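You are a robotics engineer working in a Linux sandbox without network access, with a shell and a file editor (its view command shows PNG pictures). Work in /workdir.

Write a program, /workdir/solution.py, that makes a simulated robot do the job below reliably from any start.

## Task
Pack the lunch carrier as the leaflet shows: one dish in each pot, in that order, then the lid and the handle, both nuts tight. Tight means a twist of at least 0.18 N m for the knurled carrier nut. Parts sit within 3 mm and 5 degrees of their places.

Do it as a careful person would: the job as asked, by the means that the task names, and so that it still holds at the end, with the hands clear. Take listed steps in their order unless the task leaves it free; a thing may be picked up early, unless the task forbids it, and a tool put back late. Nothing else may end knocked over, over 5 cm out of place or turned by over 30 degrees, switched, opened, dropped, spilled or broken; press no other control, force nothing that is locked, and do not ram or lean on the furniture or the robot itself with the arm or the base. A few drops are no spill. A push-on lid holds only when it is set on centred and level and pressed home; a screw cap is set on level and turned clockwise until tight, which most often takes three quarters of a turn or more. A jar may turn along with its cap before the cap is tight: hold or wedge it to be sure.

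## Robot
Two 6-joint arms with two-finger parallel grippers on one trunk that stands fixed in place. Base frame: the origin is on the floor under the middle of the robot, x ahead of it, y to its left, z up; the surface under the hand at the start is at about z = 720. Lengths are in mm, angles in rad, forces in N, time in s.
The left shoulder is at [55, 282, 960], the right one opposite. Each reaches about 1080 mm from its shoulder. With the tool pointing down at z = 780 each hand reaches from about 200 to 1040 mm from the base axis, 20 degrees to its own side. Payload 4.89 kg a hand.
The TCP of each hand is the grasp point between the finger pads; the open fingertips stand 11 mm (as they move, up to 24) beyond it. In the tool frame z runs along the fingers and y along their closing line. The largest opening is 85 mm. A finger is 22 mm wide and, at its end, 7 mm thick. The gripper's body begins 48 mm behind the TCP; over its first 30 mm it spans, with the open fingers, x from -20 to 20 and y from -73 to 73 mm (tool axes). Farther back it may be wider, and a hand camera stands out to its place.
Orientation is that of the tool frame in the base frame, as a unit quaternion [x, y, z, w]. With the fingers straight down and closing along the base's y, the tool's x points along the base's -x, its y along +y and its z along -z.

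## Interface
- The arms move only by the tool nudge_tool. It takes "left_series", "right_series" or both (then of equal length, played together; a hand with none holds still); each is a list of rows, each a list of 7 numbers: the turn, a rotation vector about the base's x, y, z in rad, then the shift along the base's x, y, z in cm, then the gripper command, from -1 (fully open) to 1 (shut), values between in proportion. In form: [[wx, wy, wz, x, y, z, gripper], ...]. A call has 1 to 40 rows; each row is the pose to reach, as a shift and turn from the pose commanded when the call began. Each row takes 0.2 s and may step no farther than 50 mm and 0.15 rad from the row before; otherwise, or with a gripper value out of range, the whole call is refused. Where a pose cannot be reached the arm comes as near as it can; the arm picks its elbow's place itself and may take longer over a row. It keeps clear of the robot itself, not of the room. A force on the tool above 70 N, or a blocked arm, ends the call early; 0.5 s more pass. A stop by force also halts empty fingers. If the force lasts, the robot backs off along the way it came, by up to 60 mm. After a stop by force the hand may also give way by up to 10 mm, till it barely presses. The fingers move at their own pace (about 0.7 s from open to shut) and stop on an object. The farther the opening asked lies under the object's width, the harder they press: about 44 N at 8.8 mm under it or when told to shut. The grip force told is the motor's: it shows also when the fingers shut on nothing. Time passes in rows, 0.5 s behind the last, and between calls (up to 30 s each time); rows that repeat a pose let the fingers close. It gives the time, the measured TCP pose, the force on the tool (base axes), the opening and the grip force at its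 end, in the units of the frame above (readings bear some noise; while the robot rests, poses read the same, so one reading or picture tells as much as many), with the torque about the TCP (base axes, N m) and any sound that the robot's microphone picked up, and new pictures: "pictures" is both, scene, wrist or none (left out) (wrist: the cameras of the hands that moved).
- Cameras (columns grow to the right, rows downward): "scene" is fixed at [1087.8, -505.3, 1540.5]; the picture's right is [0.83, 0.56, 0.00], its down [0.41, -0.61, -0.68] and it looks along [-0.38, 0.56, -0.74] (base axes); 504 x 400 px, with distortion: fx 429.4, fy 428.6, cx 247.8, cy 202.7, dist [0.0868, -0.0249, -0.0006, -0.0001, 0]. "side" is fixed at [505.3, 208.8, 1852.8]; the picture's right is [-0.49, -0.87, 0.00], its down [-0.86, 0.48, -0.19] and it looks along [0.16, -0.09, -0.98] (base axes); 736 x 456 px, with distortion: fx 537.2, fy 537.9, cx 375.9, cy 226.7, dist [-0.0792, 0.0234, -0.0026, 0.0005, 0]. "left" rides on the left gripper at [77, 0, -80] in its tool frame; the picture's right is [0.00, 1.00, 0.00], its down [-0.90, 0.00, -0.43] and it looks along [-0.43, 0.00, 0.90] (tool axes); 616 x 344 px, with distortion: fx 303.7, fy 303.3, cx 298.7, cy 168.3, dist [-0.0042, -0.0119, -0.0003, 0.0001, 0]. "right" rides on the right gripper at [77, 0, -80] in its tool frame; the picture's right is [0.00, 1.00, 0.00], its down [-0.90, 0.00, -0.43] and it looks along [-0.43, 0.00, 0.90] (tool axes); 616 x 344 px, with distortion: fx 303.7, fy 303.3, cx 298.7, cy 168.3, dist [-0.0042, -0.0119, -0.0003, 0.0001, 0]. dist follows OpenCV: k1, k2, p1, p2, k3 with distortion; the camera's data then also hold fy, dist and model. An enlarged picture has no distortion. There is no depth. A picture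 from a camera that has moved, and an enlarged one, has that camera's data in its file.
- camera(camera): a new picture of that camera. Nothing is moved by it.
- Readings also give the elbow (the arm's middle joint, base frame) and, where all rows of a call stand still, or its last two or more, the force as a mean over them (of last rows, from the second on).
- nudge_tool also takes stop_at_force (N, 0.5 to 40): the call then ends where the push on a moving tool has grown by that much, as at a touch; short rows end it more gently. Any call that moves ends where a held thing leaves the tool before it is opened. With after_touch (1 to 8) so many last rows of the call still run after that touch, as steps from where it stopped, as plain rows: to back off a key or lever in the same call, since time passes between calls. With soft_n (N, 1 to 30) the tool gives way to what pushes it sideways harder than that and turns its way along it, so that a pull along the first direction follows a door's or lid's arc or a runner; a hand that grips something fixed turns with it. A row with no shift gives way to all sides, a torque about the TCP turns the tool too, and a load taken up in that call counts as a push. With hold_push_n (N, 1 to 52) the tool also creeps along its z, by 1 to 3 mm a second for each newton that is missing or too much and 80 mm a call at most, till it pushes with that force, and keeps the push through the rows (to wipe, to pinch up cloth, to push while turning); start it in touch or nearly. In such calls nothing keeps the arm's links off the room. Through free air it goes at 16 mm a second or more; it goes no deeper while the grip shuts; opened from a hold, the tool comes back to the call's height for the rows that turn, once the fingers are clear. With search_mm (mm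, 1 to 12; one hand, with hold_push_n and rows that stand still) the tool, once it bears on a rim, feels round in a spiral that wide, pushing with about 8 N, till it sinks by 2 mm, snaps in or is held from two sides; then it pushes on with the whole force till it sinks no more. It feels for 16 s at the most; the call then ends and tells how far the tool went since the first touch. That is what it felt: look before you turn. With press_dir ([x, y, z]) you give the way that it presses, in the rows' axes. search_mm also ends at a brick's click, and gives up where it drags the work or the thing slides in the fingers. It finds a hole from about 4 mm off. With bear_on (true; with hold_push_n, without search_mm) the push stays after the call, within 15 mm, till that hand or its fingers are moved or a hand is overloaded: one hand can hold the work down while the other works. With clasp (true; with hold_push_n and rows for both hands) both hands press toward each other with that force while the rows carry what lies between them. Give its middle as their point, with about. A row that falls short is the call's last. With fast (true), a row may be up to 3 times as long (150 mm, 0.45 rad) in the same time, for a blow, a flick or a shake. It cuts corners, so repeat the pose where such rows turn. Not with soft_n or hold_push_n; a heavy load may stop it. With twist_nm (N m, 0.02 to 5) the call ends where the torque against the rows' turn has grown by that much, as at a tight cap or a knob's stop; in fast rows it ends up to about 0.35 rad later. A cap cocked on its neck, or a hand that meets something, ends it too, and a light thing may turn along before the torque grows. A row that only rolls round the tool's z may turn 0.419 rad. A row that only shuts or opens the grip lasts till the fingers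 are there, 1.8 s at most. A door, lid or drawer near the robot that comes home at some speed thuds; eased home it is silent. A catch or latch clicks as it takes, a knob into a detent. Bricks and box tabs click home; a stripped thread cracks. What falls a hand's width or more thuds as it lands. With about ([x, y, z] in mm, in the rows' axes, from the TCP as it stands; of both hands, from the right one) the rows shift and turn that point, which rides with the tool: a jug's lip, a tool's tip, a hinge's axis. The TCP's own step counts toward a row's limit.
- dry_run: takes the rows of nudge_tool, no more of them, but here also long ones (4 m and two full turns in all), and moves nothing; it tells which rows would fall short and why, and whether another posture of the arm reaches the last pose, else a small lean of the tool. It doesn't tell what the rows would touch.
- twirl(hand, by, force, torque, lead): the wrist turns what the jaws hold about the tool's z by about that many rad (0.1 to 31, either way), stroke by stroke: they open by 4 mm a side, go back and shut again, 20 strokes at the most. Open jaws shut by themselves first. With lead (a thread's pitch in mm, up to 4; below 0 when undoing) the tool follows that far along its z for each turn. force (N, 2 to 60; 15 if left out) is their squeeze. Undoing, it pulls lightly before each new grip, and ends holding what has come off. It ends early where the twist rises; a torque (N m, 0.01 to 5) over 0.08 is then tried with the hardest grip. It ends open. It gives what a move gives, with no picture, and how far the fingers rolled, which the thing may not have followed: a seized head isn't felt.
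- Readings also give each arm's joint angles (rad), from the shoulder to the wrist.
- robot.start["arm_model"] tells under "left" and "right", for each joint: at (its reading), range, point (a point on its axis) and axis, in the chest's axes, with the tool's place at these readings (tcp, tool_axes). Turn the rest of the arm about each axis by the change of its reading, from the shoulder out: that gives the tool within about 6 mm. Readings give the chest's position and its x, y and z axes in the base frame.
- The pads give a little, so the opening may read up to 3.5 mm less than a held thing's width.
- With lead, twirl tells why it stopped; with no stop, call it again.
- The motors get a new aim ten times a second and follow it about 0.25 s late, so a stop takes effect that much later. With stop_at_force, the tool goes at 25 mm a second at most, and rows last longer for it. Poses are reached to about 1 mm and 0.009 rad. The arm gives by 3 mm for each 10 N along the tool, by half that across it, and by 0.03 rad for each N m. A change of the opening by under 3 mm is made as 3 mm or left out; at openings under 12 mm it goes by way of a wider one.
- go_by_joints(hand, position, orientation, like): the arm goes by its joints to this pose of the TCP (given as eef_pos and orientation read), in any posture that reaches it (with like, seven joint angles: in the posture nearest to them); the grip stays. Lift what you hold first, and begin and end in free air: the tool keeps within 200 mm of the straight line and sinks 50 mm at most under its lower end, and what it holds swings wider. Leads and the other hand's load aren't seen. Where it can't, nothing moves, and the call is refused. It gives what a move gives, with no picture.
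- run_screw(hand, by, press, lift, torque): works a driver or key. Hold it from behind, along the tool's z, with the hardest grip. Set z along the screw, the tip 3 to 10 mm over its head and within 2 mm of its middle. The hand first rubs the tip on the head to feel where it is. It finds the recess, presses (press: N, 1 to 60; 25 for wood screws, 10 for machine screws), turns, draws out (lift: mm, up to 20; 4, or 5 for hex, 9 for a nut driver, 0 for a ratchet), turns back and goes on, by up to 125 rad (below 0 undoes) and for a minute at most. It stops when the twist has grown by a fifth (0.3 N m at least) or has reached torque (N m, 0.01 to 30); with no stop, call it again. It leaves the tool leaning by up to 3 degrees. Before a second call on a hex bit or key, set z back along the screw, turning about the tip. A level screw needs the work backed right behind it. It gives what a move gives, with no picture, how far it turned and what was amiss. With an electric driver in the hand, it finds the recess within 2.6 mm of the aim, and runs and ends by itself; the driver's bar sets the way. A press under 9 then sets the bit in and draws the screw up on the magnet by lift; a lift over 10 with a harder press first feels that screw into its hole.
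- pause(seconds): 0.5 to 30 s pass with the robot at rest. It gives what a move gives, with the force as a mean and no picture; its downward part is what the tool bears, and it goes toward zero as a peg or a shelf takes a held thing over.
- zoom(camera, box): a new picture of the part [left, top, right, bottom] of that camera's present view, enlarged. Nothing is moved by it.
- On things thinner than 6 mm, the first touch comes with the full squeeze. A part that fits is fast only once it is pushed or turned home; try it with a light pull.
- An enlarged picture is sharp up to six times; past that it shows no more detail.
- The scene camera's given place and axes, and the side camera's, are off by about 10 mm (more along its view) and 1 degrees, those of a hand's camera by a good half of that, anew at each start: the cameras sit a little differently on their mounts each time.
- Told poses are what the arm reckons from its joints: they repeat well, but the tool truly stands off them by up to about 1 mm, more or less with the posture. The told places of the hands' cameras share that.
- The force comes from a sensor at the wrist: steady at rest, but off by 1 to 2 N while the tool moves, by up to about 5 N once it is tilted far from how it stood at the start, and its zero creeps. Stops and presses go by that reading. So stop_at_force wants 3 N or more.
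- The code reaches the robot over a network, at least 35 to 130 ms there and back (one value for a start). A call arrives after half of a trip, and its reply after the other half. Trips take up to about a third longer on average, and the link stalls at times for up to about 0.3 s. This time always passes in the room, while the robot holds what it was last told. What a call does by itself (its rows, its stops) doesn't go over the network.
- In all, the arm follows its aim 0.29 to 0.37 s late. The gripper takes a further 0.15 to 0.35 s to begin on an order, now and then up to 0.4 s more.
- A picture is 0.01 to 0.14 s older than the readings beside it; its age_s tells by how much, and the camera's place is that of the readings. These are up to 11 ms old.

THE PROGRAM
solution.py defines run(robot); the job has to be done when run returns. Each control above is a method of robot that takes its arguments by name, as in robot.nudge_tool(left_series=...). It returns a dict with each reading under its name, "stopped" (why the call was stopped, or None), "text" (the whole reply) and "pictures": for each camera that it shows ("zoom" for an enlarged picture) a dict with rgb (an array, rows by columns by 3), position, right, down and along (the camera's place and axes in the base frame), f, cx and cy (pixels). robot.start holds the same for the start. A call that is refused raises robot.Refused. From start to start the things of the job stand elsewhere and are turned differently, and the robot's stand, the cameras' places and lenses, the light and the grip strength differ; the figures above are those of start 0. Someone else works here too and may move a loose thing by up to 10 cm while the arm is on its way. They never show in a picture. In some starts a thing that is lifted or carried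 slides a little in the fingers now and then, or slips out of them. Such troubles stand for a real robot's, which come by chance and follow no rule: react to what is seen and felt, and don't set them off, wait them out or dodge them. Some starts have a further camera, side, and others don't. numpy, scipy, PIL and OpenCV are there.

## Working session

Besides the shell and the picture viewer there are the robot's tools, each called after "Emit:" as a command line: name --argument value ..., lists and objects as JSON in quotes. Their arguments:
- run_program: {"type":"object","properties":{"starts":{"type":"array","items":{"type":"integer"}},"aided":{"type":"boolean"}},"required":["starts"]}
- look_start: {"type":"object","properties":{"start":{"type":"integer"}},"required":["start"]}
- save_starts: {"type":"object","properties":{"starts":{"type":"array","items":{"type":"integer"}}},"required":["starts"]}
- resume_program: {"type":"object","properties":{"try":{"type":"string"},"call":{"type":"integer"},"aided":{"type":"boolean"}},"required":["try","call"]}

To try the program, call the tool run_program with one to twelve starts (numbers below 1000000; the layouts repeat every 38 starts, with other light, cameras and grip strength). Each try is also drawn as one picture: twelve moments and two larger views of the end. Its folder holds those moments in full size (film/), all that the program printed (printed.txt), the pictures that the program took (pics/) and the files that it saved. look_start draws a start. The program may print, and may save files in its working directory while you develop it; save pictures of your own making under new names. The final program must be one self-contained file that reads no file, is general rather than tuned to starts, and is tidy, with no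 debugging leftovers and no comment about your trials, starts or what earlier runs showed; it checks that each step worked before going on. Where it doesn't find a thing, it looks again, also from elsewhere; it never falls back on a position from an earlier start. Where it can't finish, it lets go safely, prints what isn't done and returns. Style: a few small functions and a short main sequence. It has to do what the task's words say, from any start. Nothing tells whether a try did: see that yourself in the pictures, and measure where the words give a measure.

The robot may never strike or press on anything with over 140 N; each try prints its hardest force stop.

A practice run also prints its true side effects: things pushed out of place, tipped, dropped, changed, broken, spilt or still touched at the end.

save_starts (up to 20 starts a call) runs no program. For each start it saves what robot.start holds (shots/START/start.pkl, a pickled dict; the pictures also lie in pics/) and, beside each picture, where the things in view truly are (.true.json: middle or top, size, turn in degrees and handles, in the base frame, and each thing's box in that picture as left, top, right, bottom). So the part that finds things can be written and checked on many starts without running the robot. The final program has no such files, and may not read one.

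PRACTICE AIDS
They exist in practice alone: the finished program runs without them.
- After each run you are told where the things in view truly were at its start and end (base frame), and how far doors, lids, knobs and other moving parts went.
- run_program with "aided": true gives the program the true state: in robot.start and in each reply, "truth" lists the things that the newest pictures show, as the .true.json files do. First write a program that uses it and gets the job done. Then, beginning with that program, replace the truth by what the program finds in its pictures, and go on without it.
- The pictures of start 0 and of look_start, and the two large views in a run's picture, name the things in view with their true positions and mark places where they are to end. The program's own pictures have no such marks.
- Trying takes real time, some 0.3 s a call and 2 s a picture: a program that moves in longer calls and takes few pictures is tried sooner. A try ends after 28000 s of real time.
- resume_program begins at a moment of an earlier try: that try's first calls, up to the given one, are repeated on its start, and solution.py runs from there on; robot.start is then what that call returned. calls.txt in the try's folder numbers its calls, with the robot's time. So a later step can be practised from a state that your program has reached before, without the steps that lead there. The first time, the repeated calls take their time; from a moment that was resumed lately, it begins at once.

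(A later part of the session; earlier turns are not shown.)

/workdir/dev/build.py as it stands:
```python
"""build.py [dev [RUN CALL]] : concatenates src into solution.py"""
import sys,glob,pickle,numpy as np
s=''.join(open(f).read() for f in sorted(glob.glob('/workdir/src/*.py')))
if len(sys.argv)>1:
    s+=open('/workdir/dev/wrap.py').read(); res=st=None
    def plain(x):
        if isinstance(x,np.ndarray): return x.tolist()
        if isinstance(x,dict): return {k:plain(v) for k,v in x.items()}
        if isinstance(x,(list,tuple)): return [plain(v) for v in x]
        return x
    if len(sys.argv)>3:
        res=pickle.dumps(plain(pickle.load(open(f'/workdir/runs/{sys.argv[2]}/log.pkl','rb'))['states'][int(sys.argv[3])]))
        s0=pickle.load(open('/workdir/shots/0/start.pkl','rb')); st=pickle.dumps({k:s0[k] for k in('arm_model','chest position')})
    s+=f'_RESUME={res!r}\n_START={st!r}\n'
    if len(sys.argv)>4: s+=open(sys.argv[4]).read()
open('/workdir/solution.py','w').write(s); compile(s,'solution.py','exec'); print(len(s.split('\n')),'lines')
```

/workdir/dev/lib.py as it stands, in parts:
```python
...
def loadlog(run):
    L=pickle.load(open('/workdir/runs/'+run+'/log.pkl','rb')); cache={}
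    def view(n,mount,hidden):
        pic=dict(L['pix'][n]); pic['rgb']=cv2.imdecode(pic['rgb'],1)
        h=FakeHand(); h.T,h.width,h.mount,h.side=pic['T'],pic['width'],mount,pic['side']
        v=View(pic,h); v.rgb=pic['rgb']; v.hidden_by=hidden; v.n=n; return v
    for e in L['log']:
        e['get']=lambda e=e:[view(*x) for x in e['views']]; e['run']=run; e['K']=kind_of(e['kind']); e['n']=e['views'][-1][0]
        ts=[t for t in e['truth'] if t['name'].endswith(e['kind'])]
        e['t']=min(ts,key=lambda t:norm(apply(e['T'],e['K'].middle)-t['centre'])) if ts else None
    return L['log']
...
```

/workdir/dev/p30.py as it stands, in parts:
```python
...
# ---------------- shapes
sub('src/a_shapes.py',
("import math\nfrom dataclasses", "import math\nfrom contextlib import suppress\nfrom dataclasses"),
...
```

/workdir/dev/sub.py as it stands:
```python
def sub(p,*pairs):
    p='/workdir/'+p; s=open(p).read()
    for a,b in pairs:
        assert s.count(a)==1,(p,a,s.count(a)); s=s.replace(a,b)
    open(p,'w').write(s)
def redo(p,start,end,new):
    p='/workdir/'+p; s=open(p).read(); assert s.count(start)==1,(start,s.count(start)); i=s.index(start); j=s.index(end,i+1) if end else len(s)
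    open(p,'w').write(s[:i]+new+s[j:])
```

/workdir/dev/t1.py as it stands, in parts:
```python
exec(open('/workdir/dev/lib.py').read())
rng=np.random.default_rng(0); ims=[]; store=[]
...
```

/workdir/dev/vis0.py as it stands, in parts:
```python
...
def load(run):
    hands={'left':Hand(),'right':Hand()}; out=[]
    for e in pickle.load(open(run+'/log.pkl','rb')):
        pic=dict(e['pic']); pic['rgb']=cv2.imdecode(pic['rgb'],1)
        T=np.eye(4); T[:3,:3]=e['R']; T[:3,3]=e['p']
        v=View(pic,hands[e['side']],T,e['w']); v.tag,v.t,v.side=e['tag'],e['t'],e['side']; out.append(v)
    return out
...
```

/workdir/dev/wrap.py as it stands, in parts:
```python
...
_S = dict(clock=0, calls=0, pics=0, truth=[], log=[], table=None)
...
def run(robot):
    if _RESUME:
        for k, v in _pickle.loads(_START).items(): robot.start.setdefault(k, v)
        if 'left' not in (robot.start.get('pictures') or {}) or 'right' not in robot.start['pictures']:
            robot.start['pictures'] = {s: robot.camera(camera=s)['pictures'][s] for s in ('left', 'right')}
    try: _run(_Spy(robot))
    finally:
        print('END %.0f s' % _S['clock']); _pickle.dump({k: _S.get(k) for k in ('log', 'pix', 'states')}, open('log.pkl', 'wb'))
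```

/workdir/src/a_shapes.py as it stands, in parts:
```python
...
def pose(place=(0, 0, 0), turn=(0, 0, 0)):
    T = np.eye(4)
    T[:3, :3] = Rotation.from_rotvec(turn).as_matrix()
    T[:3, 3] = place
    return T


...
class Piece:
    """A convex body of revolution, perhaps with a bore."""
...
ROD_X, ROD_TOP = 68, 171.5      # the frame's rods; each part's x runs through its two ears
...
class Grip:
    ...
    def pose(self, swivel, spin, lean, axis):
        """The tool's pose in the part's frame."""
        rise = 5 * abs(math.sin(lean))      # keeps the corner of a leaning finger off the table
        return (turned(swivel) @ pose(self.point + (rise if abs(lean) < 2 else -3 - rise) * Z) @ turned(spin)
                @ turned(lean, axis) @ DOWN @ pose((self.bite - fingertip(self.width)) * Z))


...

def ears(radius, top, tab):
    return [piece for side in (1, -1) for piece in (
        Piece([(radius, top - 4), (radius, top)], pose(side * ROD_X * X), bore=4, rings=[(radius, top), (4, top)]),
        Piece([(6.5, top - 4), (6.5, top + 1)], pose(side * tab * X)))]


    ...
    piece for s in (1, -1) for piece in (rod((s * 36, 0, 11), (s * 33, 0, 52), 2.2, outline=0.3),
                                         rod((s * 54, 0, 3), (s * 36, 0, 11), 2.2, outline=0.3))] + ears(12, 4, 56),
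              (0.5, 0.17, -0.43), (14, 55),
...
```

```bash
cd /workdir && cat > dev/p50.py <<'EOF'
from sub import *
sub('src/a_shapes.py',("""def ears(radius, top, tab):
    return [piece for side in (1, -1) for piece in (
        Piece([(radius, top - 4), (radius, top)], pose(side * ROD_X * X), bore=4, rings=[(radius, top), (4, top)]),
""","""def ears(radius, top, tab, outline=0):
    return [piece for side in (1, -1) for piece in (
        Piece([(radius, top - 4), (radius, top)], pose(side * ROD_X * X), 4, [(radius, top), (4, top)], outline),
"""),("+ ears(12, 4, 56),","+ ears(12, 4, 56, 0.7),"))
sub('dev/wrap.py',("_pickle.dump({k: _S.get(k) for k in ('log', 'pix', 'states')}, open('log.pkl', 'wb'))",
"_pickle.dump({k: _S.get(k) for k in ('log', 'states')}, open('log.pkl', 'wb')); _it = list(_S.get('pix', {}).items())\n        for _i in range(0, len(_it), 80): _pickle.dump(dict(_it[_i:_i + 80]), open('pix%d.pkl' % _i, 'wb'))"))
sub('dev/lib.py',("cache={}\n","L.setdefault('pix',{})\n    for f in glob.glob('/workdir/runs/'+run+'/pix*.pkl'): L['pix'].update(pickle.load(open(f,'rb')))\n"))
EOF
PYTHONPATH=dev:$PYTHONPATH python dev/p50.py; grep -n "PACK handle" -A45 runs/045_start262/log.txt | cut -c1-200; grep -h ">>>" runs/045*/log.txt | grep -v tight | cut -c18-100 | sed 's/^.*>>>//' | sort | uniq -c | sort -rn
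```

```text
157:[ 607   984 p176] PACK handle
158-[ 607   984 p176] PLAN handle 1 ('left', array([ 0.  , -0.  , -1.54]), array([ 0.  ,  0.  , -1.54])) 0.2s
159-[ 611   988 p178]  see lid left match 0.87 [813.4 102.6 871.1] yaw -88.0 tilt 0.0 0.1s
160-[ 611   988 p178]    carrier 0.84 [813.4 102.  729.3] yaw -88.1 tilt 0.0
161-[ 615   993 p180]  see handle left match 0.93 [678.1  97.7 728.9] yaw -88.1 tilt 0.0 0.1s
162-[ 619  1001 p181]  see handle left match 0.89 [678.3  97.6 728.6] yaw -88.1 tilt 0.0 0.1s
163-[ 624  1010 p181]    stop left stopped in row 5 (left hand): the held thing left the tool;  [678.5, 97.1, 985.8] [0.8, -0.3, 0.3] 0.0 ['heard: thud']
164-[ 624  1010 p181] >>> Trying again: the handle slipped out of the fingers.
165-[ 629  1018 p183]  see lid left match 0.87 [813.2 102.5 871.1] yaw -88.0 tilt 0.0 0.1s
166-[ 629  1018 p183]    carrier 0.84 [813.4 102.  729. ] yaw -88.3 tilt 0.0
167-[ 633  1023 p185]  see handle left match 0.40 [669.3  77.7 713.7] yaw -38.0 tilt 0.0 3.2s
168-[ 637  1030 p187]  see handle left match 0.41 [670.1  76.4 723.7] yaw -35.5 tilt 0.0 2.9s
169-[ 641  1037 p189]  see handle left match 0.48 [813.9 102.1 877.4] yaw -88.2 tilt 0.0 3.1s
170-[ 657  1062 p196]  see handle left match 0.38 [684.3  52.5 686.1] yaw -47.5 tilt 0.0 3.5s
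171-[ 662  1075 p198]  see handle right match 0.37 [ 963.5 -120.8  776.7] yaw -3.2 tilt 0.0 3.5s
172-[ 679  1104 p205]  see handle left match 0.42 [684.3  62.6 700.4] yaw -36.4 tilt 3.2 3.0s
173-[ 684  1116 p207]  see handle right match 0.38 [ 946.7 -117.3  738.6] yaw -30.4 tilt 0.0 3.2s
174-[ 688  1124 p209]  see handle right match 0.30 [688.1  10.2 723.1] yaw -89.1 tilt 0.0 3.1s
175-[ 705  1154 p216]  see handle left match 0.40 [687.2  56.8 696.6] yaw -39.8 tilt 0.0 3.6s
176-[ 709  1161 p218]  see handle left match 0.40 [737.6  27.6 740.2] yaw 52.6 tilt 0.0 3.7s
177-[ 714  1173 p220]  see handle right match 0.35 [ 947.1 -117.2  738.2] yaw -29.7 tilt 0.0 3.3s
178-[ 718  1180 p222]  see handle right match 0.37 [1030.4  -13.5  760.9] yaw 22.9 tilt 0.0 3.1s
179-[ 718  1180 p222] >>> The job is not done: the handle is not to be found.
180-[ 719  1186 p222] >>> END 1186 s
     15  Trying again: the left arm was stopped: stopped in row 6 (left hand): the arm 
     10  Trying again: the left arm was stopped: stopped in row 5 (left hand): the arm 
     10  Trying again: no way to grasp the nut.
      6  Trying again: the fingers got no hold on the pork patty.
      4  Trying again: no way to grasp the corn cake.
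      3  Trying again: the pork patty has shifted.
      3  Trying again: the nut was not where it had been.
      3  Trying again: the left arm was stopped: stopped in row 3 (left hand): the arm 
      3  Trying again: the left arm fell short.
      3  Trying again: the corn cake slipped out of the fingers.
      2  Trying again: the pot was not where it had been.
      2  Trying again: the pot slipped out of the fingers.
      2  Trying again: the nut slipped out of the fingers.
      2  Trying again: the fingers missed the nut.
      2  Trying again: the corn cake has shifted.
      2  The job is not done: the pot could not be put in its place.
      1  Trying again: the handle slipped out of the fingers.
      1  Trying again: the fingers missed the pot.
      1  Trying again: the fingers met something beside the pot.
      1  The job is not done: the nut could not be put in its place.
      1  The job is not done: the handle is not to be found.
      1  END 956 s
      1  END 953 s
      1  END 2526 s
      1  END 2458 s
      1  END 2156 s
      1  END 2124 s
      1  END 2038 s
      1  END 2012 s
      1  END 1988 s
      1  END 1855 s
      1  END 1302 s
      1  END 1186 s
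```

```bash
cd /workdir && (PYTHONPATH=dev:$PYTHONPATH timeout 560 python dev/t65.py plain 0 1 > /tmp/a.txt 2>&1 &) ; PYTHONPATH=dev:$PYTHONPATH timeout 500 python dev/t65.py left 1 1 > /tmp/b.txt 2>&1; cut -c1-220 /tmp/b.txt; for i in $(seq 50); do grep -q failures /tmp/a.txt && break; sleep 10; done; cut -c1-220 /tmp/a.txt; python dev/build.py dev
```

```text
1 OK pot [822. 441. 730.] frame [790.  -1.] wall 596 up [0.  0.2 1. ] l[0.0, 0.4, -0.5]>[-0.0, 0.4, 0.0] t0.0 | l[0.0, -0.0, 0.0] IN 2
6 OK pot [720. 437. 730.] frame [855.  -7.] wall 577 up [0.  0.2 1. ] l[0.1, 0.4, -0.6]>[-0.4, 0.2, 1.1] t0.0 | l[-0.0, -0.0, -1.6] IN 2
10 OK pot [786. 439. 729.] frame [755.  -7.] wall 586 up [0.  0.2 1. ] l[0.0, 0.4, -0.6]>[-0.0, 0.4, 0.0] t0.0 | l[0.0, -0.0, 0.0] IN 2
12 OK pot [662. 413. 729.] frame [794. -33.] wall 550 up [0.  0.2 1. ] l[0.3, -0.4, 0.9]>[0.0, -0.6, 0.0] t0.0 | l[0.0, -0.0, 0.0] IN 2
left failures 0 19s
5 OK pot [800. 436. 730.] frame [755.  -7.] wall 569 up [0.  0.2 1. ] l[0.4, 0.2, -1.3]>[-0.0, 0.6, 0.0] t0.0 | l[0.0, -0.0, 0.0] IN 2
12 OK pot [662. 413. 729.] frame [794. -33.] wall 554 up [0.  0.2 1. ] l[0.1, -0.5, 0.5]>[0.0, -0.6, 0.0] t0.0 | l[0.0, -0.0, 0.0] IN 2
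28 OK pot [871. 438. 730.] frame [846.  -5.] wall 587 up [0.  0.2 1. ] l[0.3, 0.3, -1.0]>[0.3, 0.5, -0.4] t0.0 | l[0.0, -0.0, 0.0] IN 2
1498 lines
```

```bash
cd /workdir; cut -c1-200 /tmp/a.txt; pgrep -af t65; python dev/build.py dev; grep -c "_Spy" solution.py; tail -3 solution.py | cut -c1-100
```

```text
5 OK pot [800. 436. 730.] frame [755.  -7.] wall 569 up [0.  0.2 1. ] l[0.4, 0.2, -1.3]>[-0.0, 0.6, 0.0] t0.0 | l[0.0, -0.0, 0.0] IN 2
12 OK pot [662. 413. 729.] frame [794. -33.] wall 554 up [0.  0.2 1. ] l[0.1, -0.5, 0.5]>[0.0, -0.6, 0.0] t0.0 | l[0.0, -0.0, 0.0] IN 2
28 OK pot [871. 438. 730.] frame [846.  -5.] wall 587 up [0.  0.2 1. ] l[0.3, 0.3, -1.0]>[0.3, 0.5, -0.4] t0.0 | l[0.0, -0.0, 0.0] IN 2
1498 lines
2
        for _i in range(0, len(_it), 80): _pickle.dump(dict(_it[_i:_i + 80]), open('pix%d.pkl' % _i,
_RESUME=None
_START=None
```

Emit:
run_program --starts '[276,278,279,280,294,295,300,288,289,290,292,293]' --aided false

```text
start 276: the program ran to its end; ended at 2110 s after 1166 calls; force stops 0; side effects: none; picture: runs/047_start276/film.png
truly, at the start (base frame, mm): lunch carrier frame middle [755.0, -7.0, 816.0], turned -90.0 degrees; carrier pot middle [790.0, 169.0, 749.0], turned 98.0 degrees; thick corn cake middle [757.0, -195.0, 740.0], turned -47.0 degrees; carrier pot middle [633.0, 168.0, 749.0], turned -90.0 degrees; pork patty middle [594.0, -317.0, 744.0], turned 29.0 degrees; carrier pot middle [786.0, 443.0, 747.0], turned 177.0 degrees; green sauce tub middle [677.0, -345.0, 745.0], turned 160.0 degrees; carrier pot middle [618.0, 413.0, 749.0], turned 103.0 degrees; little caramel flan middle [571.0, -418.0, 740.0], turned 21.0 degrees; carrier lid middle [633.0, -172.0, 744.0], turned -90.0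 degrees; carrier handle middle [620.0, -7.0, 760.0], turned -90.0 degrees; knurled carrier nut middle [836.0, -261.0, 738.0], turned -17.0 degrees; knurled carrier nut middle [787.0, -126.0, 738.0], turned -98.0 degrees; green serving mat middle [705.0, -352.0, 732.0], turned -90.0 degrees; lunch board middle [705.0, -7.0, 725.0], turned -90.0 degrees; lunch carrier leaflet middle [1042.0, 120.0, 853.0], turned -98.0 degrees
truly, at the end (base frame, mm): lunch carrier frame middle [755.0, -8.0, 816.0], turned -91.0 degrees; carrier pot middle [755.0, -8.0, 754.0], turned 89.0 degrees; thick corn cake middle [754.0, -7.0, 751.0], turned -33.0 degrees; carrier pot middle [755.0, -7.0, 788.0], turned 89.0 degrees; pork patty middle [755.0, -7.0, 786.0], turned -64.0 degrees; carrier pot middle [755.0, -7.0, 856.0], turned 89.0 degrees; green sauce tub middle [756.0, -7.0, 820.0], turned 129.0 degrees; carrier pot middle [754.0, -8.0, 822.0], turned 89.0 degrees; little caramel flan middle [756.0, -8.0, 853.0], turned 20.0 degrees; carrier lid middle [754.0, -8.0, 885.0], turned -91.0 degrees; carrier handle middle [754.0, -7.0, 910.0], turned -91.0 degrees; knurled carrier nut middle [754.0, -76.0, 891.0], turned 94.0 degrees; knurled carrier nut middle [757.0, 60.0, 891.0], turned 8.0 degrees; green serving mat middle [705.0, -352.0, 732.0], turned -90.0 degrees
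[248] Trying again: the fingers got no hold on the pork patty.
[1124] tight left 41.0 0.46
[1148] tight right 41.0 0.42
[1158] The carrier is packed, and both nuts are tight.
[1166] END 2110 s

start 278: the program ran to its end; ended at 2375 s after 1287 calls; force stops 0; side effects: carrier patty broken; picture: runs/047_start278/film.png
truly, at the start (base frame, mm): lunch carrier frame middle [794.0, -33.0, 816.0], turned -90.0 degrees; carrier pot middle [816.0, 143.0, 749.0], turned -90.0 degrees; thick corn cake middle [797.0, -367.0, 744.0], turned 3.0 degrees; carrier pot middle [672.0, 142.0, 749.0], turned -90.0 degrees; pork patty middle [715.0, -436.0, 745.0], turned 82.0 degrees; carrier pot middle [854.0, 386.0, 749.0], turned 47.0 degrees; green sauce tub middle [589.0, -38.0, 738.0], turned -98.0 degrees; carrier pot middle [662.0, 417.0, 747.0], turned 78.0 degrees; little caramel flan middle [615.0, -368.0, 740.0], turned -142.0 degrees; carrier lid middle [714.0, -236.0, 744.0], turned -164.0 degrees; carrier handle middle [659.0, -33.0, 760.0], turned -90.0 degrees; knurled carrier nut middle [927.0, -169.0, 728.0], turned 165.0 degrees; knurled carrier nut middle [883.0, -272.0, 738.0], turned -30.0 degrees; green serving mat middle [745.0, -378.0, 732.0], turned -90.0 degrees; lunch board middle [744.0, -33.0, 725.0], turned -90.0 degrees
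truly, at the end (base frame, mm): lunch carrier frame middle [790.0, -32.0, 816.0], turned -96.0 degrees; carrier pot middle [790.0, -32.0, 754.0], turned 83.0 degrees; thick corn cake middle [791.0, -31.0, 751.0], turned -33.0 degrees; carrier pot middle [790.0, -32.0, 788.0], turned -96.0 degrees; pork patty middle [790.0, -31.0, 786.0], turned 30.0 degrees; carrier pot middle [789.0, -32.0, 822.0], turned -96.0 degrees; green sauce tub middle [790.0, -31.0, 820.0], turned 180.0 degrees; carrier pot middle [789.0, -32.0, 856.0], turned -96.0 degrees; carrier lid middle [789.0, -31.0, 885.0], turned -97.0 degrees; carrier handle middle [789.0, -31.0, 910.0], turned -96.0 degrees; knurled carrier nut middle [797.0, 36.0, 891.0], turned 79.0 degrees; knurled carrier nut middle [783.0, -99.0, 891.0], turned 43.0 degrees
[265] Trying again: the fingers got no hold on the pork patty.
[301] Trying again: the fingers got no hold on the pork patty.
[337] Trying again: the fingers got no hold on the pork patty.
[455] Trying again: the fingers got no hold on the sauce tub.
[690] Trying again: the nut slipped out of the fingers.
[1251] tight left 41.0 0.40
[1269] tight right 41.0 0.47
[1279] The carrier is packed, and both nuts are tight.
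[1287] END 2375 s

start 279: the program ran to its end; ended at 854 s after 500 calls; force stops 0; side effects: none; picture: runs/047_start279/film.png
truly, at the start (base frame, mm): lunch carrier frame middle [790.0, -76.0, 816.0], turned -90.0 degrees; carrier pot middle [870.0, 212.0, 749.0], turned 175.0 degrees; thick corn cake middle [782.0, -449.0, 744.0], turned -163.0 degrees; carrier pot middle [640.0, 152.0, 749.0], turned -124.0 degrees; pork patty middle [605.0, -382.0, 741.0], turned -175.0 degrees; carrier pot middle [838.0, 374.0, 747.0], turned 179.0 degrees; green sauce tub middle [796.0, -217.0, 741.0], turned 20.0 degrees; carrier pot middle [619.0, 354.0, 749.0], turned 44.0 degrees; little caramel flan middle [771.0, -340.0, 744.0], turned -77.0 degrees; carrier lid middle [669.0, -241.0, 744.0], turned -90.0 degrees; carrier handle middle [649.0, -41.0, 760.0], turned -77.0 degrees; knurled carrier nut middle [923.0, 10.0, 728.0], turned -36.0 degrees; knurled carrier nut middle [871.0, -301.0, 738.0], turned 142.0 degrees; green serving mat middle [741.0, -421.0, 732.0], turned -90.0 degrees; lunch board middle [740.0, -76.0, 725.0], turned -90.0 degrees
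truly, at the end (base frame, mm): lunch carrier frame middle [790.0, -76.0, 816.0], turned -90.0 degrees; carrier pot middle [870.0, 212.0, 749.0], turned 175.0 degrees; thick corn cake middle [780.0, -449.0, 744.0], turned -171.0 degrees; carrier pot middle [790.0, -76.0, 755.0], turned -89.0 degrees; pork patty middle [605.0, -382.0, 741.0], turned -175.0 degrees; carrier pot middle [838.0, 375.0, 747.0], turned 179.0 degrees; green sauce tub middle [796.0, -217.0, 741.0], turned 20.0 degrees; carrier pot middle [619.0, 354.0, 749.0], turned 44.0 degrees; little caramel flan middle [779.0, -347.0, 744.0], turned -82.0 degrees; carrier lid middle [669.0, -241.0, 744.0], turned -90.0 degrees; carrier handle middle [649.0, -41.0, 760.0], turned -77.0 degrees; knurled carrier nut middle [923.0, 10.0, 728.0], turned -36.0 degrees; knurled carrier nut middle [871.0, -301.0, 738.0], turned 142.0 degrees
[171] Trying again: the fingers got no hold on the corn cake.
[207] Trying again: the fingers got no hold on the corn cake.
[243] Trying again: the fingers got no hold on the corn cake.
[268] Trying again: the fingers met something beside the corn cake.
[293] Trying again: the fingers met something beside the corn cake.
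[316] Trying again: the corn cake has shifted.
[353] Trying again: the fingers got no hold on the corn cake.
[376] Trying again: the corn cake has shifted.
[399] Trying again: the corn cake has shifted.
[436] Trying again: the fingers got no hold on the corn cake.
[473] Trying again: the fingers got no hold on the corn cake.
[496] Trying again: the corn cake has shifted.
[496] The job is not done: the corn cake could not be put in its place.
[500] END 854 s

start 280: the program ran to its end; ended at 2079 s after 1095 calls; force stops 0; side effects: none; picture: runs/047_start280/film.png
truly, at the start (base frame, mm): lunch carrier frame middle [842.0, -2.0, 816.0], turned -89.0 degrees; carrier pot middle [945.0, 171.0, 747.0], turned -178.0 degrees; thick corn cake middle [831.0, -175.0, 740.0], turned 92.0 degrees; carrier pot middle [777.0, 225.0, 749.0], turned -99.0 degrees; pork patty middle [784.0, -310.0, 745.0], turned 129.0 degrees; carrier pot middle [914.0, 416.0, 749.0], turned -82.0 degrees; green sauce tub middle [660.0, -426.0, 741.0], turned -151.0 degrees; carrier pot middle [734.0, 419.0, 749.0], turned -87.0 degrees; little caramel flan middle [680.0, -314.0, 742.0], turned 29.0 degrees; carrier lid middle [722.0, -168.0, 744.0], turned -89.0 degrees; carrier handle middle [683.0, 6.0, 756.0], turned 158.0 degrees; knurled carrier nut middle [924.0, -271.0, 738.0], turned -33.0 degrees; knurled carrier nut middle [930.0, -204.0, 738.0], turned -166.0 degrees; lunch board middle [792.0, -2.0, 725.0], turned -89.0 degrees; green serving mat middle [797.0, -347.0, 732.0], turned -89.0 degrees
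truly, at the end (base frame, mm): lunch carrier frame middle [843.0, -1.0, 816.0], turned -90.0 degrees; carrier pot middle [843.0, -1.0, 754.0], turned -89.0 degrees; thick corn cake middle [844.0, -1.0, 751.0], turned 63.0 degrees; carrier pot middle [843.0, -2.0, 788.0], turned 90.0 degrees; pork patty middle [843.0, -1.0, 786.0], turned 99.0 degrees; carrier pot middle [843.0, -2.0, 822.0], turned -90.0 degrees; green sauce tub middle [843.0, -2.0, 820.0], turned -107.0 degrees; carrier pot middle [843.0, -1.0, 856.0], turned 90.0 degrees; little caramel flan middle [843.0, -1.0, 853.0], turned 28.0 degrees; carrier lid middle [842.0, -1.0, 885.0], turned -90.0 degrees; carrier handle middle [842.0, -2.0, 910.0], turned -90.0 degrees; knurled carrier nut middle [843.0, -69.0, 891.0], turned -107.0 degrees; knurled carrier nut middle [843.0, 67.0, 891.0], turned 114.0 degrees
[1055] tight left 41.0 0.45
[1077] tight right 41.0 0.51
[1087] The carrier is packed, and both nuts are tight.
[1095] END 2079 s

start 294: the program ran to its end; ended at 2179 s after 1179 calls; force stops 0; side effects: none; picture: runs/047_start294/film.png
truly, at the start (base frame, mm): lunch carrier frame middle [846.0, -5.0, 816.0], turned -90.0 degrees; carrier pot middle [888.0, 201.0, 749.0], turned 2.0 degrees; thick corn cake middle [895.0, -297.0, 744.0], turned 98.0 degrees; carrier pot middle [723.0, 169.0, 749.0], turned -90.0 degrees; pork patty middle [842.0, -415.0, 745.0], turned 142.0 degrees; carrier pot middle [871.0, 442.0, 748.0], turned -175.0 degrees; green sauce tub middle [834.0, -137.0, 741.0], turned 7.0 degrees; carrier pot middle [722.0, 349.0, 749.0], turned -90.0 degrees; little caramel flan middle [749.0, -450.0, 739.0], turned 119.0 degrees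; carrier lid middle [726.0, -171.0, 744.0], turned -90.0 degrees; carrier handle middle [711.0, -6.0, 760.0], turned -90.0 degrees; knurled carrier nut middle [973.0, -202.0, 728.0], turned -109.0 degrees; knurled carrier nut middle [962.0, -256.0, 728.0], turned 34.0 degrees; green serving mat middle [799.0, -350.0, 732.0], turned -90.0 degrees; lunch board middle [796.0, -5.0, 725.0], turned -90.0 degrees
truly, at the end (base frame, mm): lunch carrier frame middle [846.0, -6.0, 816.0], turned -89.0 degrees; carrier pot middle [845.0, -6.0, 754.0], turned -89.0 degrees; thick corn cake middle [846.0, -6.0, 751.0], turned 70.0 degrees; carrier pot middle [846.0, -6.0, 788.0], turned -89.0 degrees; pork patty middle [846.0, -7.0, 786.0], turned -173.0 degrees; carrier pot middle [845.0, -6.0, 856.0], turned 90.0 degrees; green sauce tub middle [846.0, -6.0, 820.0], turned 20.0 degrees; carrier pot middle [845.0, -6.0, 822.0], turned -89.0 degrees; little caramel flan middle [845.0, -8.0, 853.0], turned 162.0 degrees; carrier lid middle [846.0, -6.0, 885.0], turned -90.0 degrees; carrier handle middle [845.0, -5.0, 910.0], turned -89.0 degrees; knurled carrier nut middle [845.0, 62.0, 891.0], turned 177.0 degrees; knurled carrier nut middle [847.0, -74.0, 891.0], turned -84.0 degrees
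[476] Trying again: the fingers missed the lid.
[512] Trying again: the lid was not where it had been.
[1148] tight left 41.0 0.46
[1161] tight right 41.0 0.35
[1171] The carrier is packed, and both nuts are tight.
[1179] END 2179 s

start 295: the program ran to its end; ended at 2548 s after 1455 calls; force stops 0; side effects: none; picture: runs/047_start295/film.png
truly, at the start (base frame, mm): lunch carrier frame middle [755.0, -7.0, 816.0], turned -90.0 degrees; carrier pot middle [777.0, 168.0, 749.0], turned -90.0 degrees; thick corn cake middle [820.0, -280.0, 742.0], turned 122.0 degrees; carrier pot middle [633.0, 168.0, 749.0], turned -90.0 degrees; pork patty middle [551.0, -375.0, 738.0], turned -92.0 degrees; carrier pot middle [811.0, 392.0, 749.0], turned -80.0 degrees; green sauce tub middle [671.0, -319.0, 745.0], turned 139.0 degrees; carrier pot middle [570.0, 377.0, 749.0], turned -104.0 degrees; little caramel flan middle [759.0, -431.0, 744.0], turned -15.0 degrees; carrier lid middle [633.0, -172.0, 744.0], turned -90.0 degrees; carrier handle middle [620.0, -7.0, 760.0], turned -90.0 degrees; knurled carrier nut middle [830.0, -191.0, 738.0], turned 78.0 degrees; knurled carrier nut middle [869.0, 43.0, 728.0], turned -118.0 degrees; green serving mat middle [705.0, -352.0, 732.0], turned -90.0 degrees; lunch board middle [705.0, -7.0, 725.0], turned -90.0 degrees
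truly, at the end (base frame, mm): lunch carrier frame middle [754.0, -5.0, 816.0], turned -89.0 degrees; carrier pot middle [754.0, -5.0, 754.0], turned -89.0 degrees; thick corn cake middle [754.0, -5.0, 751.0], turned 93.0 degrees; carrier pot middle [753.0, -6.0, 788.0], turned -89.0 degrees; pork patty middle [755.0, -5.0, 786.0], turned 177.0 degrees; carrier pot middle [753.0, -6.0, 822.0], turned -89.0 degrees; green sauce tub middle [753.0, -5.0, 820.0], turned 107.0 degrees; carrier pot middle [753.0, -6.0, 856.0], turned 91.0 degrees; little caramel flan middle [754.0, -5.0, 853.0], turned -13.0 degrees; carrier lid middle [754.0, -6.0, 885.0], turned -89.0 degrees; carrier handle middle [753.0, -5.0, 910.0], turned -89.0 degrees; knurled carrier nut middle [755.0, -73.0, 891.0], turned -160.0 degrees; knurled carrier nut middle [753.0, 63.0, 891.0], turned 81.0 degrees; green serving mat middle [704.0, -352.0, 732.0], turned -90.0 degrees
[261] Trying again: the fingers got no hold on the pork patty.
[297] Trying again: the fingers got no hold on the pork patty.
[316] Trying again: the left arm fell short.
[350] Trying again: the fingers got no hold on the pork patty.
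[386] Trying again: the fingers got no hold on the pork patty.
[422] Trying again: the fingers got no hold on the pork patty.
[441] Trying again: the left arm fell short.
[475] Trying again: the fingers got no hold on the pork patty.
[549] Trying again: the pot slipped out of the fingers.
[586] Trying again: the pot was not where it had been.
[1388] tight left 40.0 0.38
[1437] tight right 41.0 0.50
[1447] The carrier is packed, and both nuts are tight.
[1455] END 2548 s

start 300: the program ran to its end; ended at 2215 s after 1278 calls; force stops 0; side effects: none; picture: runs/047_start300/film.png
truly, at the start (base frame, mm): lunch carrier frame middle [813.0, 102.0, 816.0], turned -88.0 degrees; carrier pot middle [829.0, 278.0, 749.0], turned -88.0 degrees; thick corn cake middle [823.0, -198.0, 744.0], turned -88.0 degrees; carrier pot middle [654.0, 294.0, 749.0], turned -140.0 degrees; pork patty middle [647.0, -354.0, 738.0], turned 169.0 degrees; carrier pot middle [880.0, 511.0, 749.0], turned -14.0 degrees; green sauce tub middle [616.0, -207.0, 737.0], turned 96.0 degrees; carrier pot middle [670.0, 505.0, 749.0], turned -94.0 degrees; little caramel flan middle [718.0, -210.0, 744.0], turned 67.0 degrees; carrier lid middle [697.0, -67.0, 744.0], turned -88.0 degrees; carrier handle middle [678.0, 98.0, 760.0], turned -88.0 degrees; knurled carrier nut middle [882.0, -93.0, 738.0], turned 22.0 degrees; knurled carrier nut middle [841.0, -10.0, 738.0], turned 103.0 degrees; green serving mat middle [774.0, -244.0, 732.0], turned -88.0 degrees; lunch board middle [763.0, 101.0, 725.0], turned -88.0 degrees
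truly, at the end (base frame, mm): lunch carrier frame middle [810.0, 105.0, 816.0], turned -89.0 degrees; carrier pot middle [810.0, 105.0, 754.0], turned -89.0 degrees; thick corn cake middle [811.0, 107.0, 751.0], turned -43.0 degrees; carrier pot middle [811.0, 105.0, 788.0], turned 91.0 degrees; pork patty middle [810.0, 105.0, 786.0], turned -71.0 degrees; carrier pot middle [811.0, 106.0, 822.0], turned -89.0 degrees; green sauce tub middle [810.0, 105.0, 820.0], turned 68.0 degrees; carrier pot middle [811.0, 105.0, 856.0], turned 91.0 degrees; little caramel flan middle [812.0, 105.0, 853.0], turned 99.0 degrees; carrier lid middle [811.0, 105.0, 885.0], turned -89.0 degrees; carrier handle middle [811.0, 105.0, 910.0], turned -89.0 degrees; knurled carrier nut middle [811.0, 37.0, 891.0], turned -57.0 degrees; knurled carrier nut middle [809.0, 173.0, 891.0], turned 173.0 degrees
[248] Trying again: the fingers got no hold on the pork patty.
[287] Trying again: the fingers got no hold on the pork patty.
[326] Trying again: the fingers got no hold on the pork patty.
[365] Trying again: the fingers got no hold on the pork patty.
[404] Trying again: the fingers got no hold on the pork patty.
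[1240] tight right 41.0 0.38
[1260] tight left 41.0 0.36
[1270] The carrier is packed, and both nuts are tight.
[1278] END 2214 s

start 288: the program ran to its end; ended at 2098 s after 1156 calls; force stops 0; side effects: none; picture: runs/047_start288/film.png
truly, at the start (base frame, mm): lunch carrier frame middle [791.0, 63.0, 816.0], turned -90.0 degrees; carrier pot middle [833.0, 254.0, 749.0], turned 54.0 degrees; thick corn cake middle [810.0, -223.0, 744.0], turned 75.0 degrees; carrier pot middle [668.0, 237.0, 749.0], turned -90.0 degrees; pork patty middle [752.0, -326.0, 745.0], turned -89.0 degrees; carrier pot middle [866.0, 474.0, 749.0], turned -128.0 degrees; green sauce tub middle [630.0, -194.0, 743.0], turned -178.0 degrees; carrier pot middle [647.0, 481.0, 749.0], turned -176.0 degrees; little caramel flan middle [652.0, -347.0, 744.0], turned 112.0 degrees; carrier lid middle [640.0, -94.0, 744.0], turned 177.0 degrees; carrier handle middle [656.0, 62.0, 760.0], turned -90.0 degrees; knurled carrier nut middle [887.0, -171.0, 738.0], turned -56.0 degrees; knurled carrier nut middle [897.0, -120.0, 730.0], turned -166.0 degrees; green serving mat middle [744.0, -282.0, 732.0], turned -90.0 degrees; lunch board middle [741.0, 63.0, 725.0], turned -90.0 degrees
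truly, at the end (base frame, mm): lunch carrier frame middle [792.0, 64.0, 816.0], turned -90.0 degrees; carrier pot middle [792.0, 64.0, 754.0], turned -89.0 degrees; thick corn cake middle [791.0, 63.0, 751.0], turned 47.0 degrees; carrier pot middle [792.0, 63.0, 788.0], turned -90.0 degrees; pork patty middle [792.0, 63.0, 786.0], turned -90.0 degrees; carrier pot middle [790.0, 63.0, 822.0], turned 90.0 degrees; green sauce tub middle [792.0, 65.0, 820.0], turned 90.0 degrees; carrier pot middle [792.0, 64.0, 856.0], turned 90.0 degrees; little caramel flan middle [791.0, 64.0, 853.0], turned 113.0 degrees; carrier lid middle [791.0, 64.0, 885.0], turned 90.0 degrees; carrier handle middle [791.0, 65.0, 910.0], turned -90.0 degrees; knurled carrier nut middle [792.0, -4.0, 891.0], turned 2.0 degrees; knurled carrier nut middle [791.0, 132.0, 891.0], turned 121.0 degrees
[246] Trying again: the fingers got no hold on the pork patty.
[1110] tight left 41.0 0.48
[1138] tight right 41.0 0.36
[1148] The carrier is packed, and both nuts are tight.
[1156] END 2098 s

start 289: the program ran to its end; ended at 2070 s after 1189 calls; force stops 0; side effects: none; picture: runs/047_start289/film.png
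truly, at the start (base frame, mm): lunch carrier frame middle [801.0, -51.0, 816.0], turned -91.0 degrees; carrier pot middle [827.0, 124.0, 749.0], turned -91.0 degrees; thick corn cake middle [814.0, -327.0, 744.0], turned 4.0 degrees; carrier pot middle [683.0, 127.0, 749.0], turned -91.0 degrees; pork patty middle [797.0, -425.0, 745.0], turned -145.0 degrees; carrier pot middle [831.0, 304.0, 749.0], turned -91.0 degrees; green sauce tub middle [637.0, -354.0, 744.0], turned 5.0 degrees; carrier pot middle [655.0, 278.0, 749.0], turned 177.0 degrees; little caramel flan middle [660.0, -478.0, 744.0], turned -32.0 degrees; carrier lid middle [652.0, -218.0, 744.0], turned 2.0 degrees; carrier handle middle [637.0, -60.0, 760.0], turned -54.0 degrees; knurled carrier nut middle [873.0, -218.0, 738.0], turned -59.0 degrees; knurled carrier nut middle [825.0, -202.0, 738.0], turned 133.0 degrees; green serving mat middle [744.0, -395.0, 732.0], turned -91.0 degrees; lunch board middle [751.0, -50.0, 725.0], turned -91.0 degrees
truly, at the end (base frame, mm): lunch carrier frame middle [802.0, -50.0, 816.0], turned -92.0 degrees; carrier pot middle [802.0, -49.0, 754.0], turned -92.0 degrees; thick corn cake middle [804.0, -50.0, 751.0], turned 32.0 degrees; carrier pot middle [802.0, -50.0, 788.0], turned -92.0 degrees; pork patty middle [803.0, -50.0, 786.0], turned -117.0 degrees; carrier pot middle [802.0, -50.0, 822.0], turned 88.0 degrees; green sauce tub middle [802.0, -49.0, 820.0], turned 34.0 degrees; carrier pot middle [803.0, -50.0, 856.0], turned 88.0 degrees; little caramel flan middle [803.0, -49.0, 853.0], turned -95.0 degrees; carrier lid middle [802.0, -49.0, 885.0], turned 88.0 degrees; carrier handle middle [802.0, -50.0, 910.0], turned 87.0 degrees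; knurled carrier nut middle [800.0, -118.0, 891.0], turned -115.0 degrees; knurled carrier nut middle [805.0, 18.0, 891.0], turned -75.0 degrees
[113] Trying again: the fingers met something beside the pot.
[152] Trying again: the pot was not where it had been.
[478] Trying again: the fingers got no hold on the flan.
[1161] tight left 40.0 0.25
[1171] tight right 41.0 0.33
[1181] The carrier is packed, and both nuts are tight.
[1189] END 2070 s

start 290: the program ran to its end; ended at 2140 s after 1237 calls; force stops 0; side effects: none; picture: runs/047_start290/film.png
truly, at the start (base frame, mm): lunch carrier frame middle [827.0, 24.0, 816.0], turned -98.0 degrees; carrier pot middle [937.0, 187.0, 749.0], turned -174.0 degrees; thick corn cake middle [677.0, -349.0, 740.0], turned 63.0 degrees; carrier pot middle [670.0, 225.0, 749.0], turned 98.0 degrees; pork patty middle [855.0, -397.0, 745.0], turned -90.0 degrees; carrier pot middle [905.0, 377.0, 749.0], turned -89.0 degrees; green sauce tub middle [916.0, -301.0, 744.0], turned -108.0 degrees; carrier pot middle [685.0, 412.0, 749.0], turned -75.0 degrees; little caramel flan middle [802.0, -298.0, 744.0], turned 96.0 degrees; carrier lid middle [733.0, -172.0, 744.0], turned -90.0 degrees; carrier handle middle [720.0, -7.0, 760.0], turned -90.0 degrees; knurled carrier nut middle [960.0, -231.0, 729.0], turned -98.0 degrees; knurled carrier nut middle [927.0, -151.0, 738.0], turned -171.0 degrees; green serving mat middle [805.0, -352.0, 732.0], turned -90.0 degrees; lunch board middle [805.0, -7.0, 725.0], turned -90.0 degrees
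truly, at the end (base frame, mm): lunch carrier frame middle [828.0, 24.0, 816.0], turned -98.0 degrees; carrier pot middle [828.0, 24.0, 755.0], turned -97.0 degrees; thick corn cake middle [828.0, 24.0, 752.0], turned 85.0 degrees; carrier pot middle [828.0, 24.0, 788.0], turned -97.0 degrees; pork patty middle [827.0, 25.0, 786.0], turned -39.0 degrees; carrier pot middle [828.0, 24.0, 822.0], turned -97.0 degrees; green sauce tub middle [827.0, 24.0, 820.0], turned -71.0 degrees; carrier pot middle [828.0, 24.0, 856.0], turned -98.0 degrees; little caramel flan middle [828.0, 25.0, 853.0], turned 120.0 degrees; carrier lid middle [828.0, 24.0, 885.0], turned -98.0 degrees; carrier handle middle [828.0, 23.0, 910.0], turned -98.0 degrees; knurled carrier nut middle [818.0, -43.0, 891.0], turned 156.0 degrees; knurled carrier nut middle [837.0, 91.0, 891.0], turned 162.0 degrees
[250] Trying again: the fingers got no hold on the pork patty.
[289] Trying again: the fingers got no hold on the pork patty.
[328] Trying again: the fingers got no hold on the pork patty.
[568] Trying again: the lid slipped out of the fingers.
[1196] tight left 40.0 0.45
[1219] tight right 40.0 0.33
[1229] The carrier is packed, and both nuts are tight.
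[1237] END 2140 s

start 292: the program ran to its end; ended at 2209 s after 1274 calls; force stops 0; side effects: carrier patty broken; picture: runs/047_start292/film.png
truly, at the start (base frame, mm): lunch carrier frame middle [762.0, 26.0, 816.0], turned -89.0 degrees; carrier pot middle [828.0, 220.0, 749.0], turned -117.0 degrees; thick corn cake middle [589.0, -338.0, 740.0], turned -68.0 degrees; carrier pot middle [623.0, 218.0, 749.0], turned 79.0 degrees; pork patty middle [758.0, -385.0, 745.0], turned -41.0 degrees; carrier pot middle [859.0, 434.0, 748.0], turned -108.0 degrees; green sauce tub middle [678.0, -284.0, 745.0], turned 122.0 degrees; carrier pot middle [621.0, 413.0, 749.0], turned -53.0 degrees; little caramel flan middle [669.0, -366.0, 744.0], turned -89.0 degrees; carrier lid middle [643.0, -142.0, 744.0], turned -89.0 degrees; carrier handle middle [627.0, 23.0, 760.0], turned -89.0 degrees; knurled carrier nut middle [782.0, -168.0, 738.0], turned -57.0 degrees; knurled carrier nut middle [825.0, -237.0, 738.0], turned 36.0 degrees; green serving mat middle [718.0, -320.0, 732.0], turned -89.0 degrees; lunch board middle [712.0, 25.0, 725.0], turned -89.0 degrees
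truly, at the end (base frame, mm): lunch carrier frame middle [763.0, 25.0, 816.0], turned -88.0 degrees; carrier pot middle [762.0, 24.0, 754.0], turned 91.0 degrees; thick corn cake middle [762.0, 24.0, 751.0], turned -95.0 degrees; carrier pot middle [762.0, 24.0, 788.0], turned -88.0 degrees; pork patty middle [761.0, 24.0, 786.0], turned 64.0 degrees; carrier pot middle [762.0, 25.0, 856.0], turned 91.0 degrees; green sauce tub middle [762.0, 24.0, 820.0], turned 93.0 degrees; carrier pot middle [762.0, 24.0, 822.0], turned -88.0 degrees; little caramel flan middle [761.0, 25.0, 853.0], turned -145.0 degrees; carrier lid middle [762.0, 25.0, 885.0], turned -89.0 degrees; carrier handle middle [762.0, 25.0, 910.0], turned -88.0 degrees; knurled carrier nut middle [761.0, 93.0, 891.0], turned 58.0 degrees; knurled carrier nut middle [765.0, -43.0, 891.0], turned 165.0 degrees; green serving mat middle [718.0, -320.0, 732.0], turned -89.0 degrees
[251] Trying again: the fingers got no hold on the pork patty.
[276] Trying again: the pork patty has shifted.
[297] Trying again: the pork patty has shifted.
[315] Trying again: the pork patty has shifted.
[337] Trying again: the pork patty has shifted.
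[543] Trying again: the fingers got no hold on the flan.
[1233] tight left 41.0 0.29
[1256] tight right 41.0 0.39
[1266] The carrier is packed, and both nuts are tight.
[1274] END 2209 s

start 293: the program ran to its end; ended at 2100 s after 1194 calls; force stops 0; side effects: none; picture: runs/047_start293/film.png
truly, at the start (base frame, mm): lunch carrier frame middle [853.0, 44.0, 816.0], turned -92.0 degrees; carrier pot middle [880.0, 219.0, 749.0], turned -92.0 degrees; thick corn cake middle [690.0, -368.0, 744.0], turned 117.0 degrees; carrier pot middle [736.0, 223.0, 749.0], turned -92.0 degrees; pork patty middle [924.0, -237.0, 741.0], turned -158.0 degrees; carrier pot middle [917.0, 439.0, 749.0], turned -84.0 degrees; green sauce tub middle [659.0, -285.0, 741.0], turned 72.0 degrees; carrier pot middle [720.0, 483.0, 749.0], turned 127.0 degrees; little caramel flan middle [861.0, -332.0, 744.0], turned -102.0 degrees; carrier lid middle [696.0, -127.0, 744.0], turned -180.0 degrees; carrier handle middle [700.0, 53.0, 758.0], turned 22.0 degrees; knurled carrier nut middle [880.0, -87.0, 738.0], turned -63.0 degrees; knurled carrier nut middle [911.0, -142.0, 738.0], turned -85.0 degrees; green serving mat middle [794.0, -299.0, 732.0], turned -92.0 degrees; lunch board middle [803.0, 46.0, 725.0], turned -92.0 degrees
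truly, at the end (base frame, mm): lunch carrier frame middle [854.0, 44.0, 816.0], turned -91.0 degrees; carrier pot middle [854.0, 45.0, 755.0], turned -92.0 degrees; thick corn cake middle [856.0, 45.0, 752.0], turned -153.0 degrees; carrier pot middle [855.0, 44.0, 788.0], turned -92.0 degrees; pork patty middle [855.0, 44.0, 786.0], turned 173.0 degrees; carrier pot middle [854.0, 45.0, 822.0], turned -91.0 degrees; green sauce tub middle [856.0, 44.0, 820.0], turned 127.0 degrees; carrier pot middle [854.0, 44.0, 856.0], turned 89.0 degrees; little caramel flan middle [856.0, 45.0, 853.0], turned -88.0 degrees; carrier lid middle [855.0, 43.0, 885.0], turned -91.0 degrees; carrier handle middle [855.0, 45.0, 910.0], turned 88.0 degrees; knurled carrier nut middle [856.0, 112.0, 891.0], turned 120.0 degrees; knurled carrier nut middle [853.0, -24.0, 891.0], turned -136.0 degrees
[256] Trying again: the fingers got no hold on the pork patty.
[294] Trying again: the fingers got no hold on the pork patty.
[1160] tight right 40.0 0.47
[1176] tight left 40.0 0.44
[1186] The carrier is packed, and both nuts are tight.
[1194] END 2100 s
```

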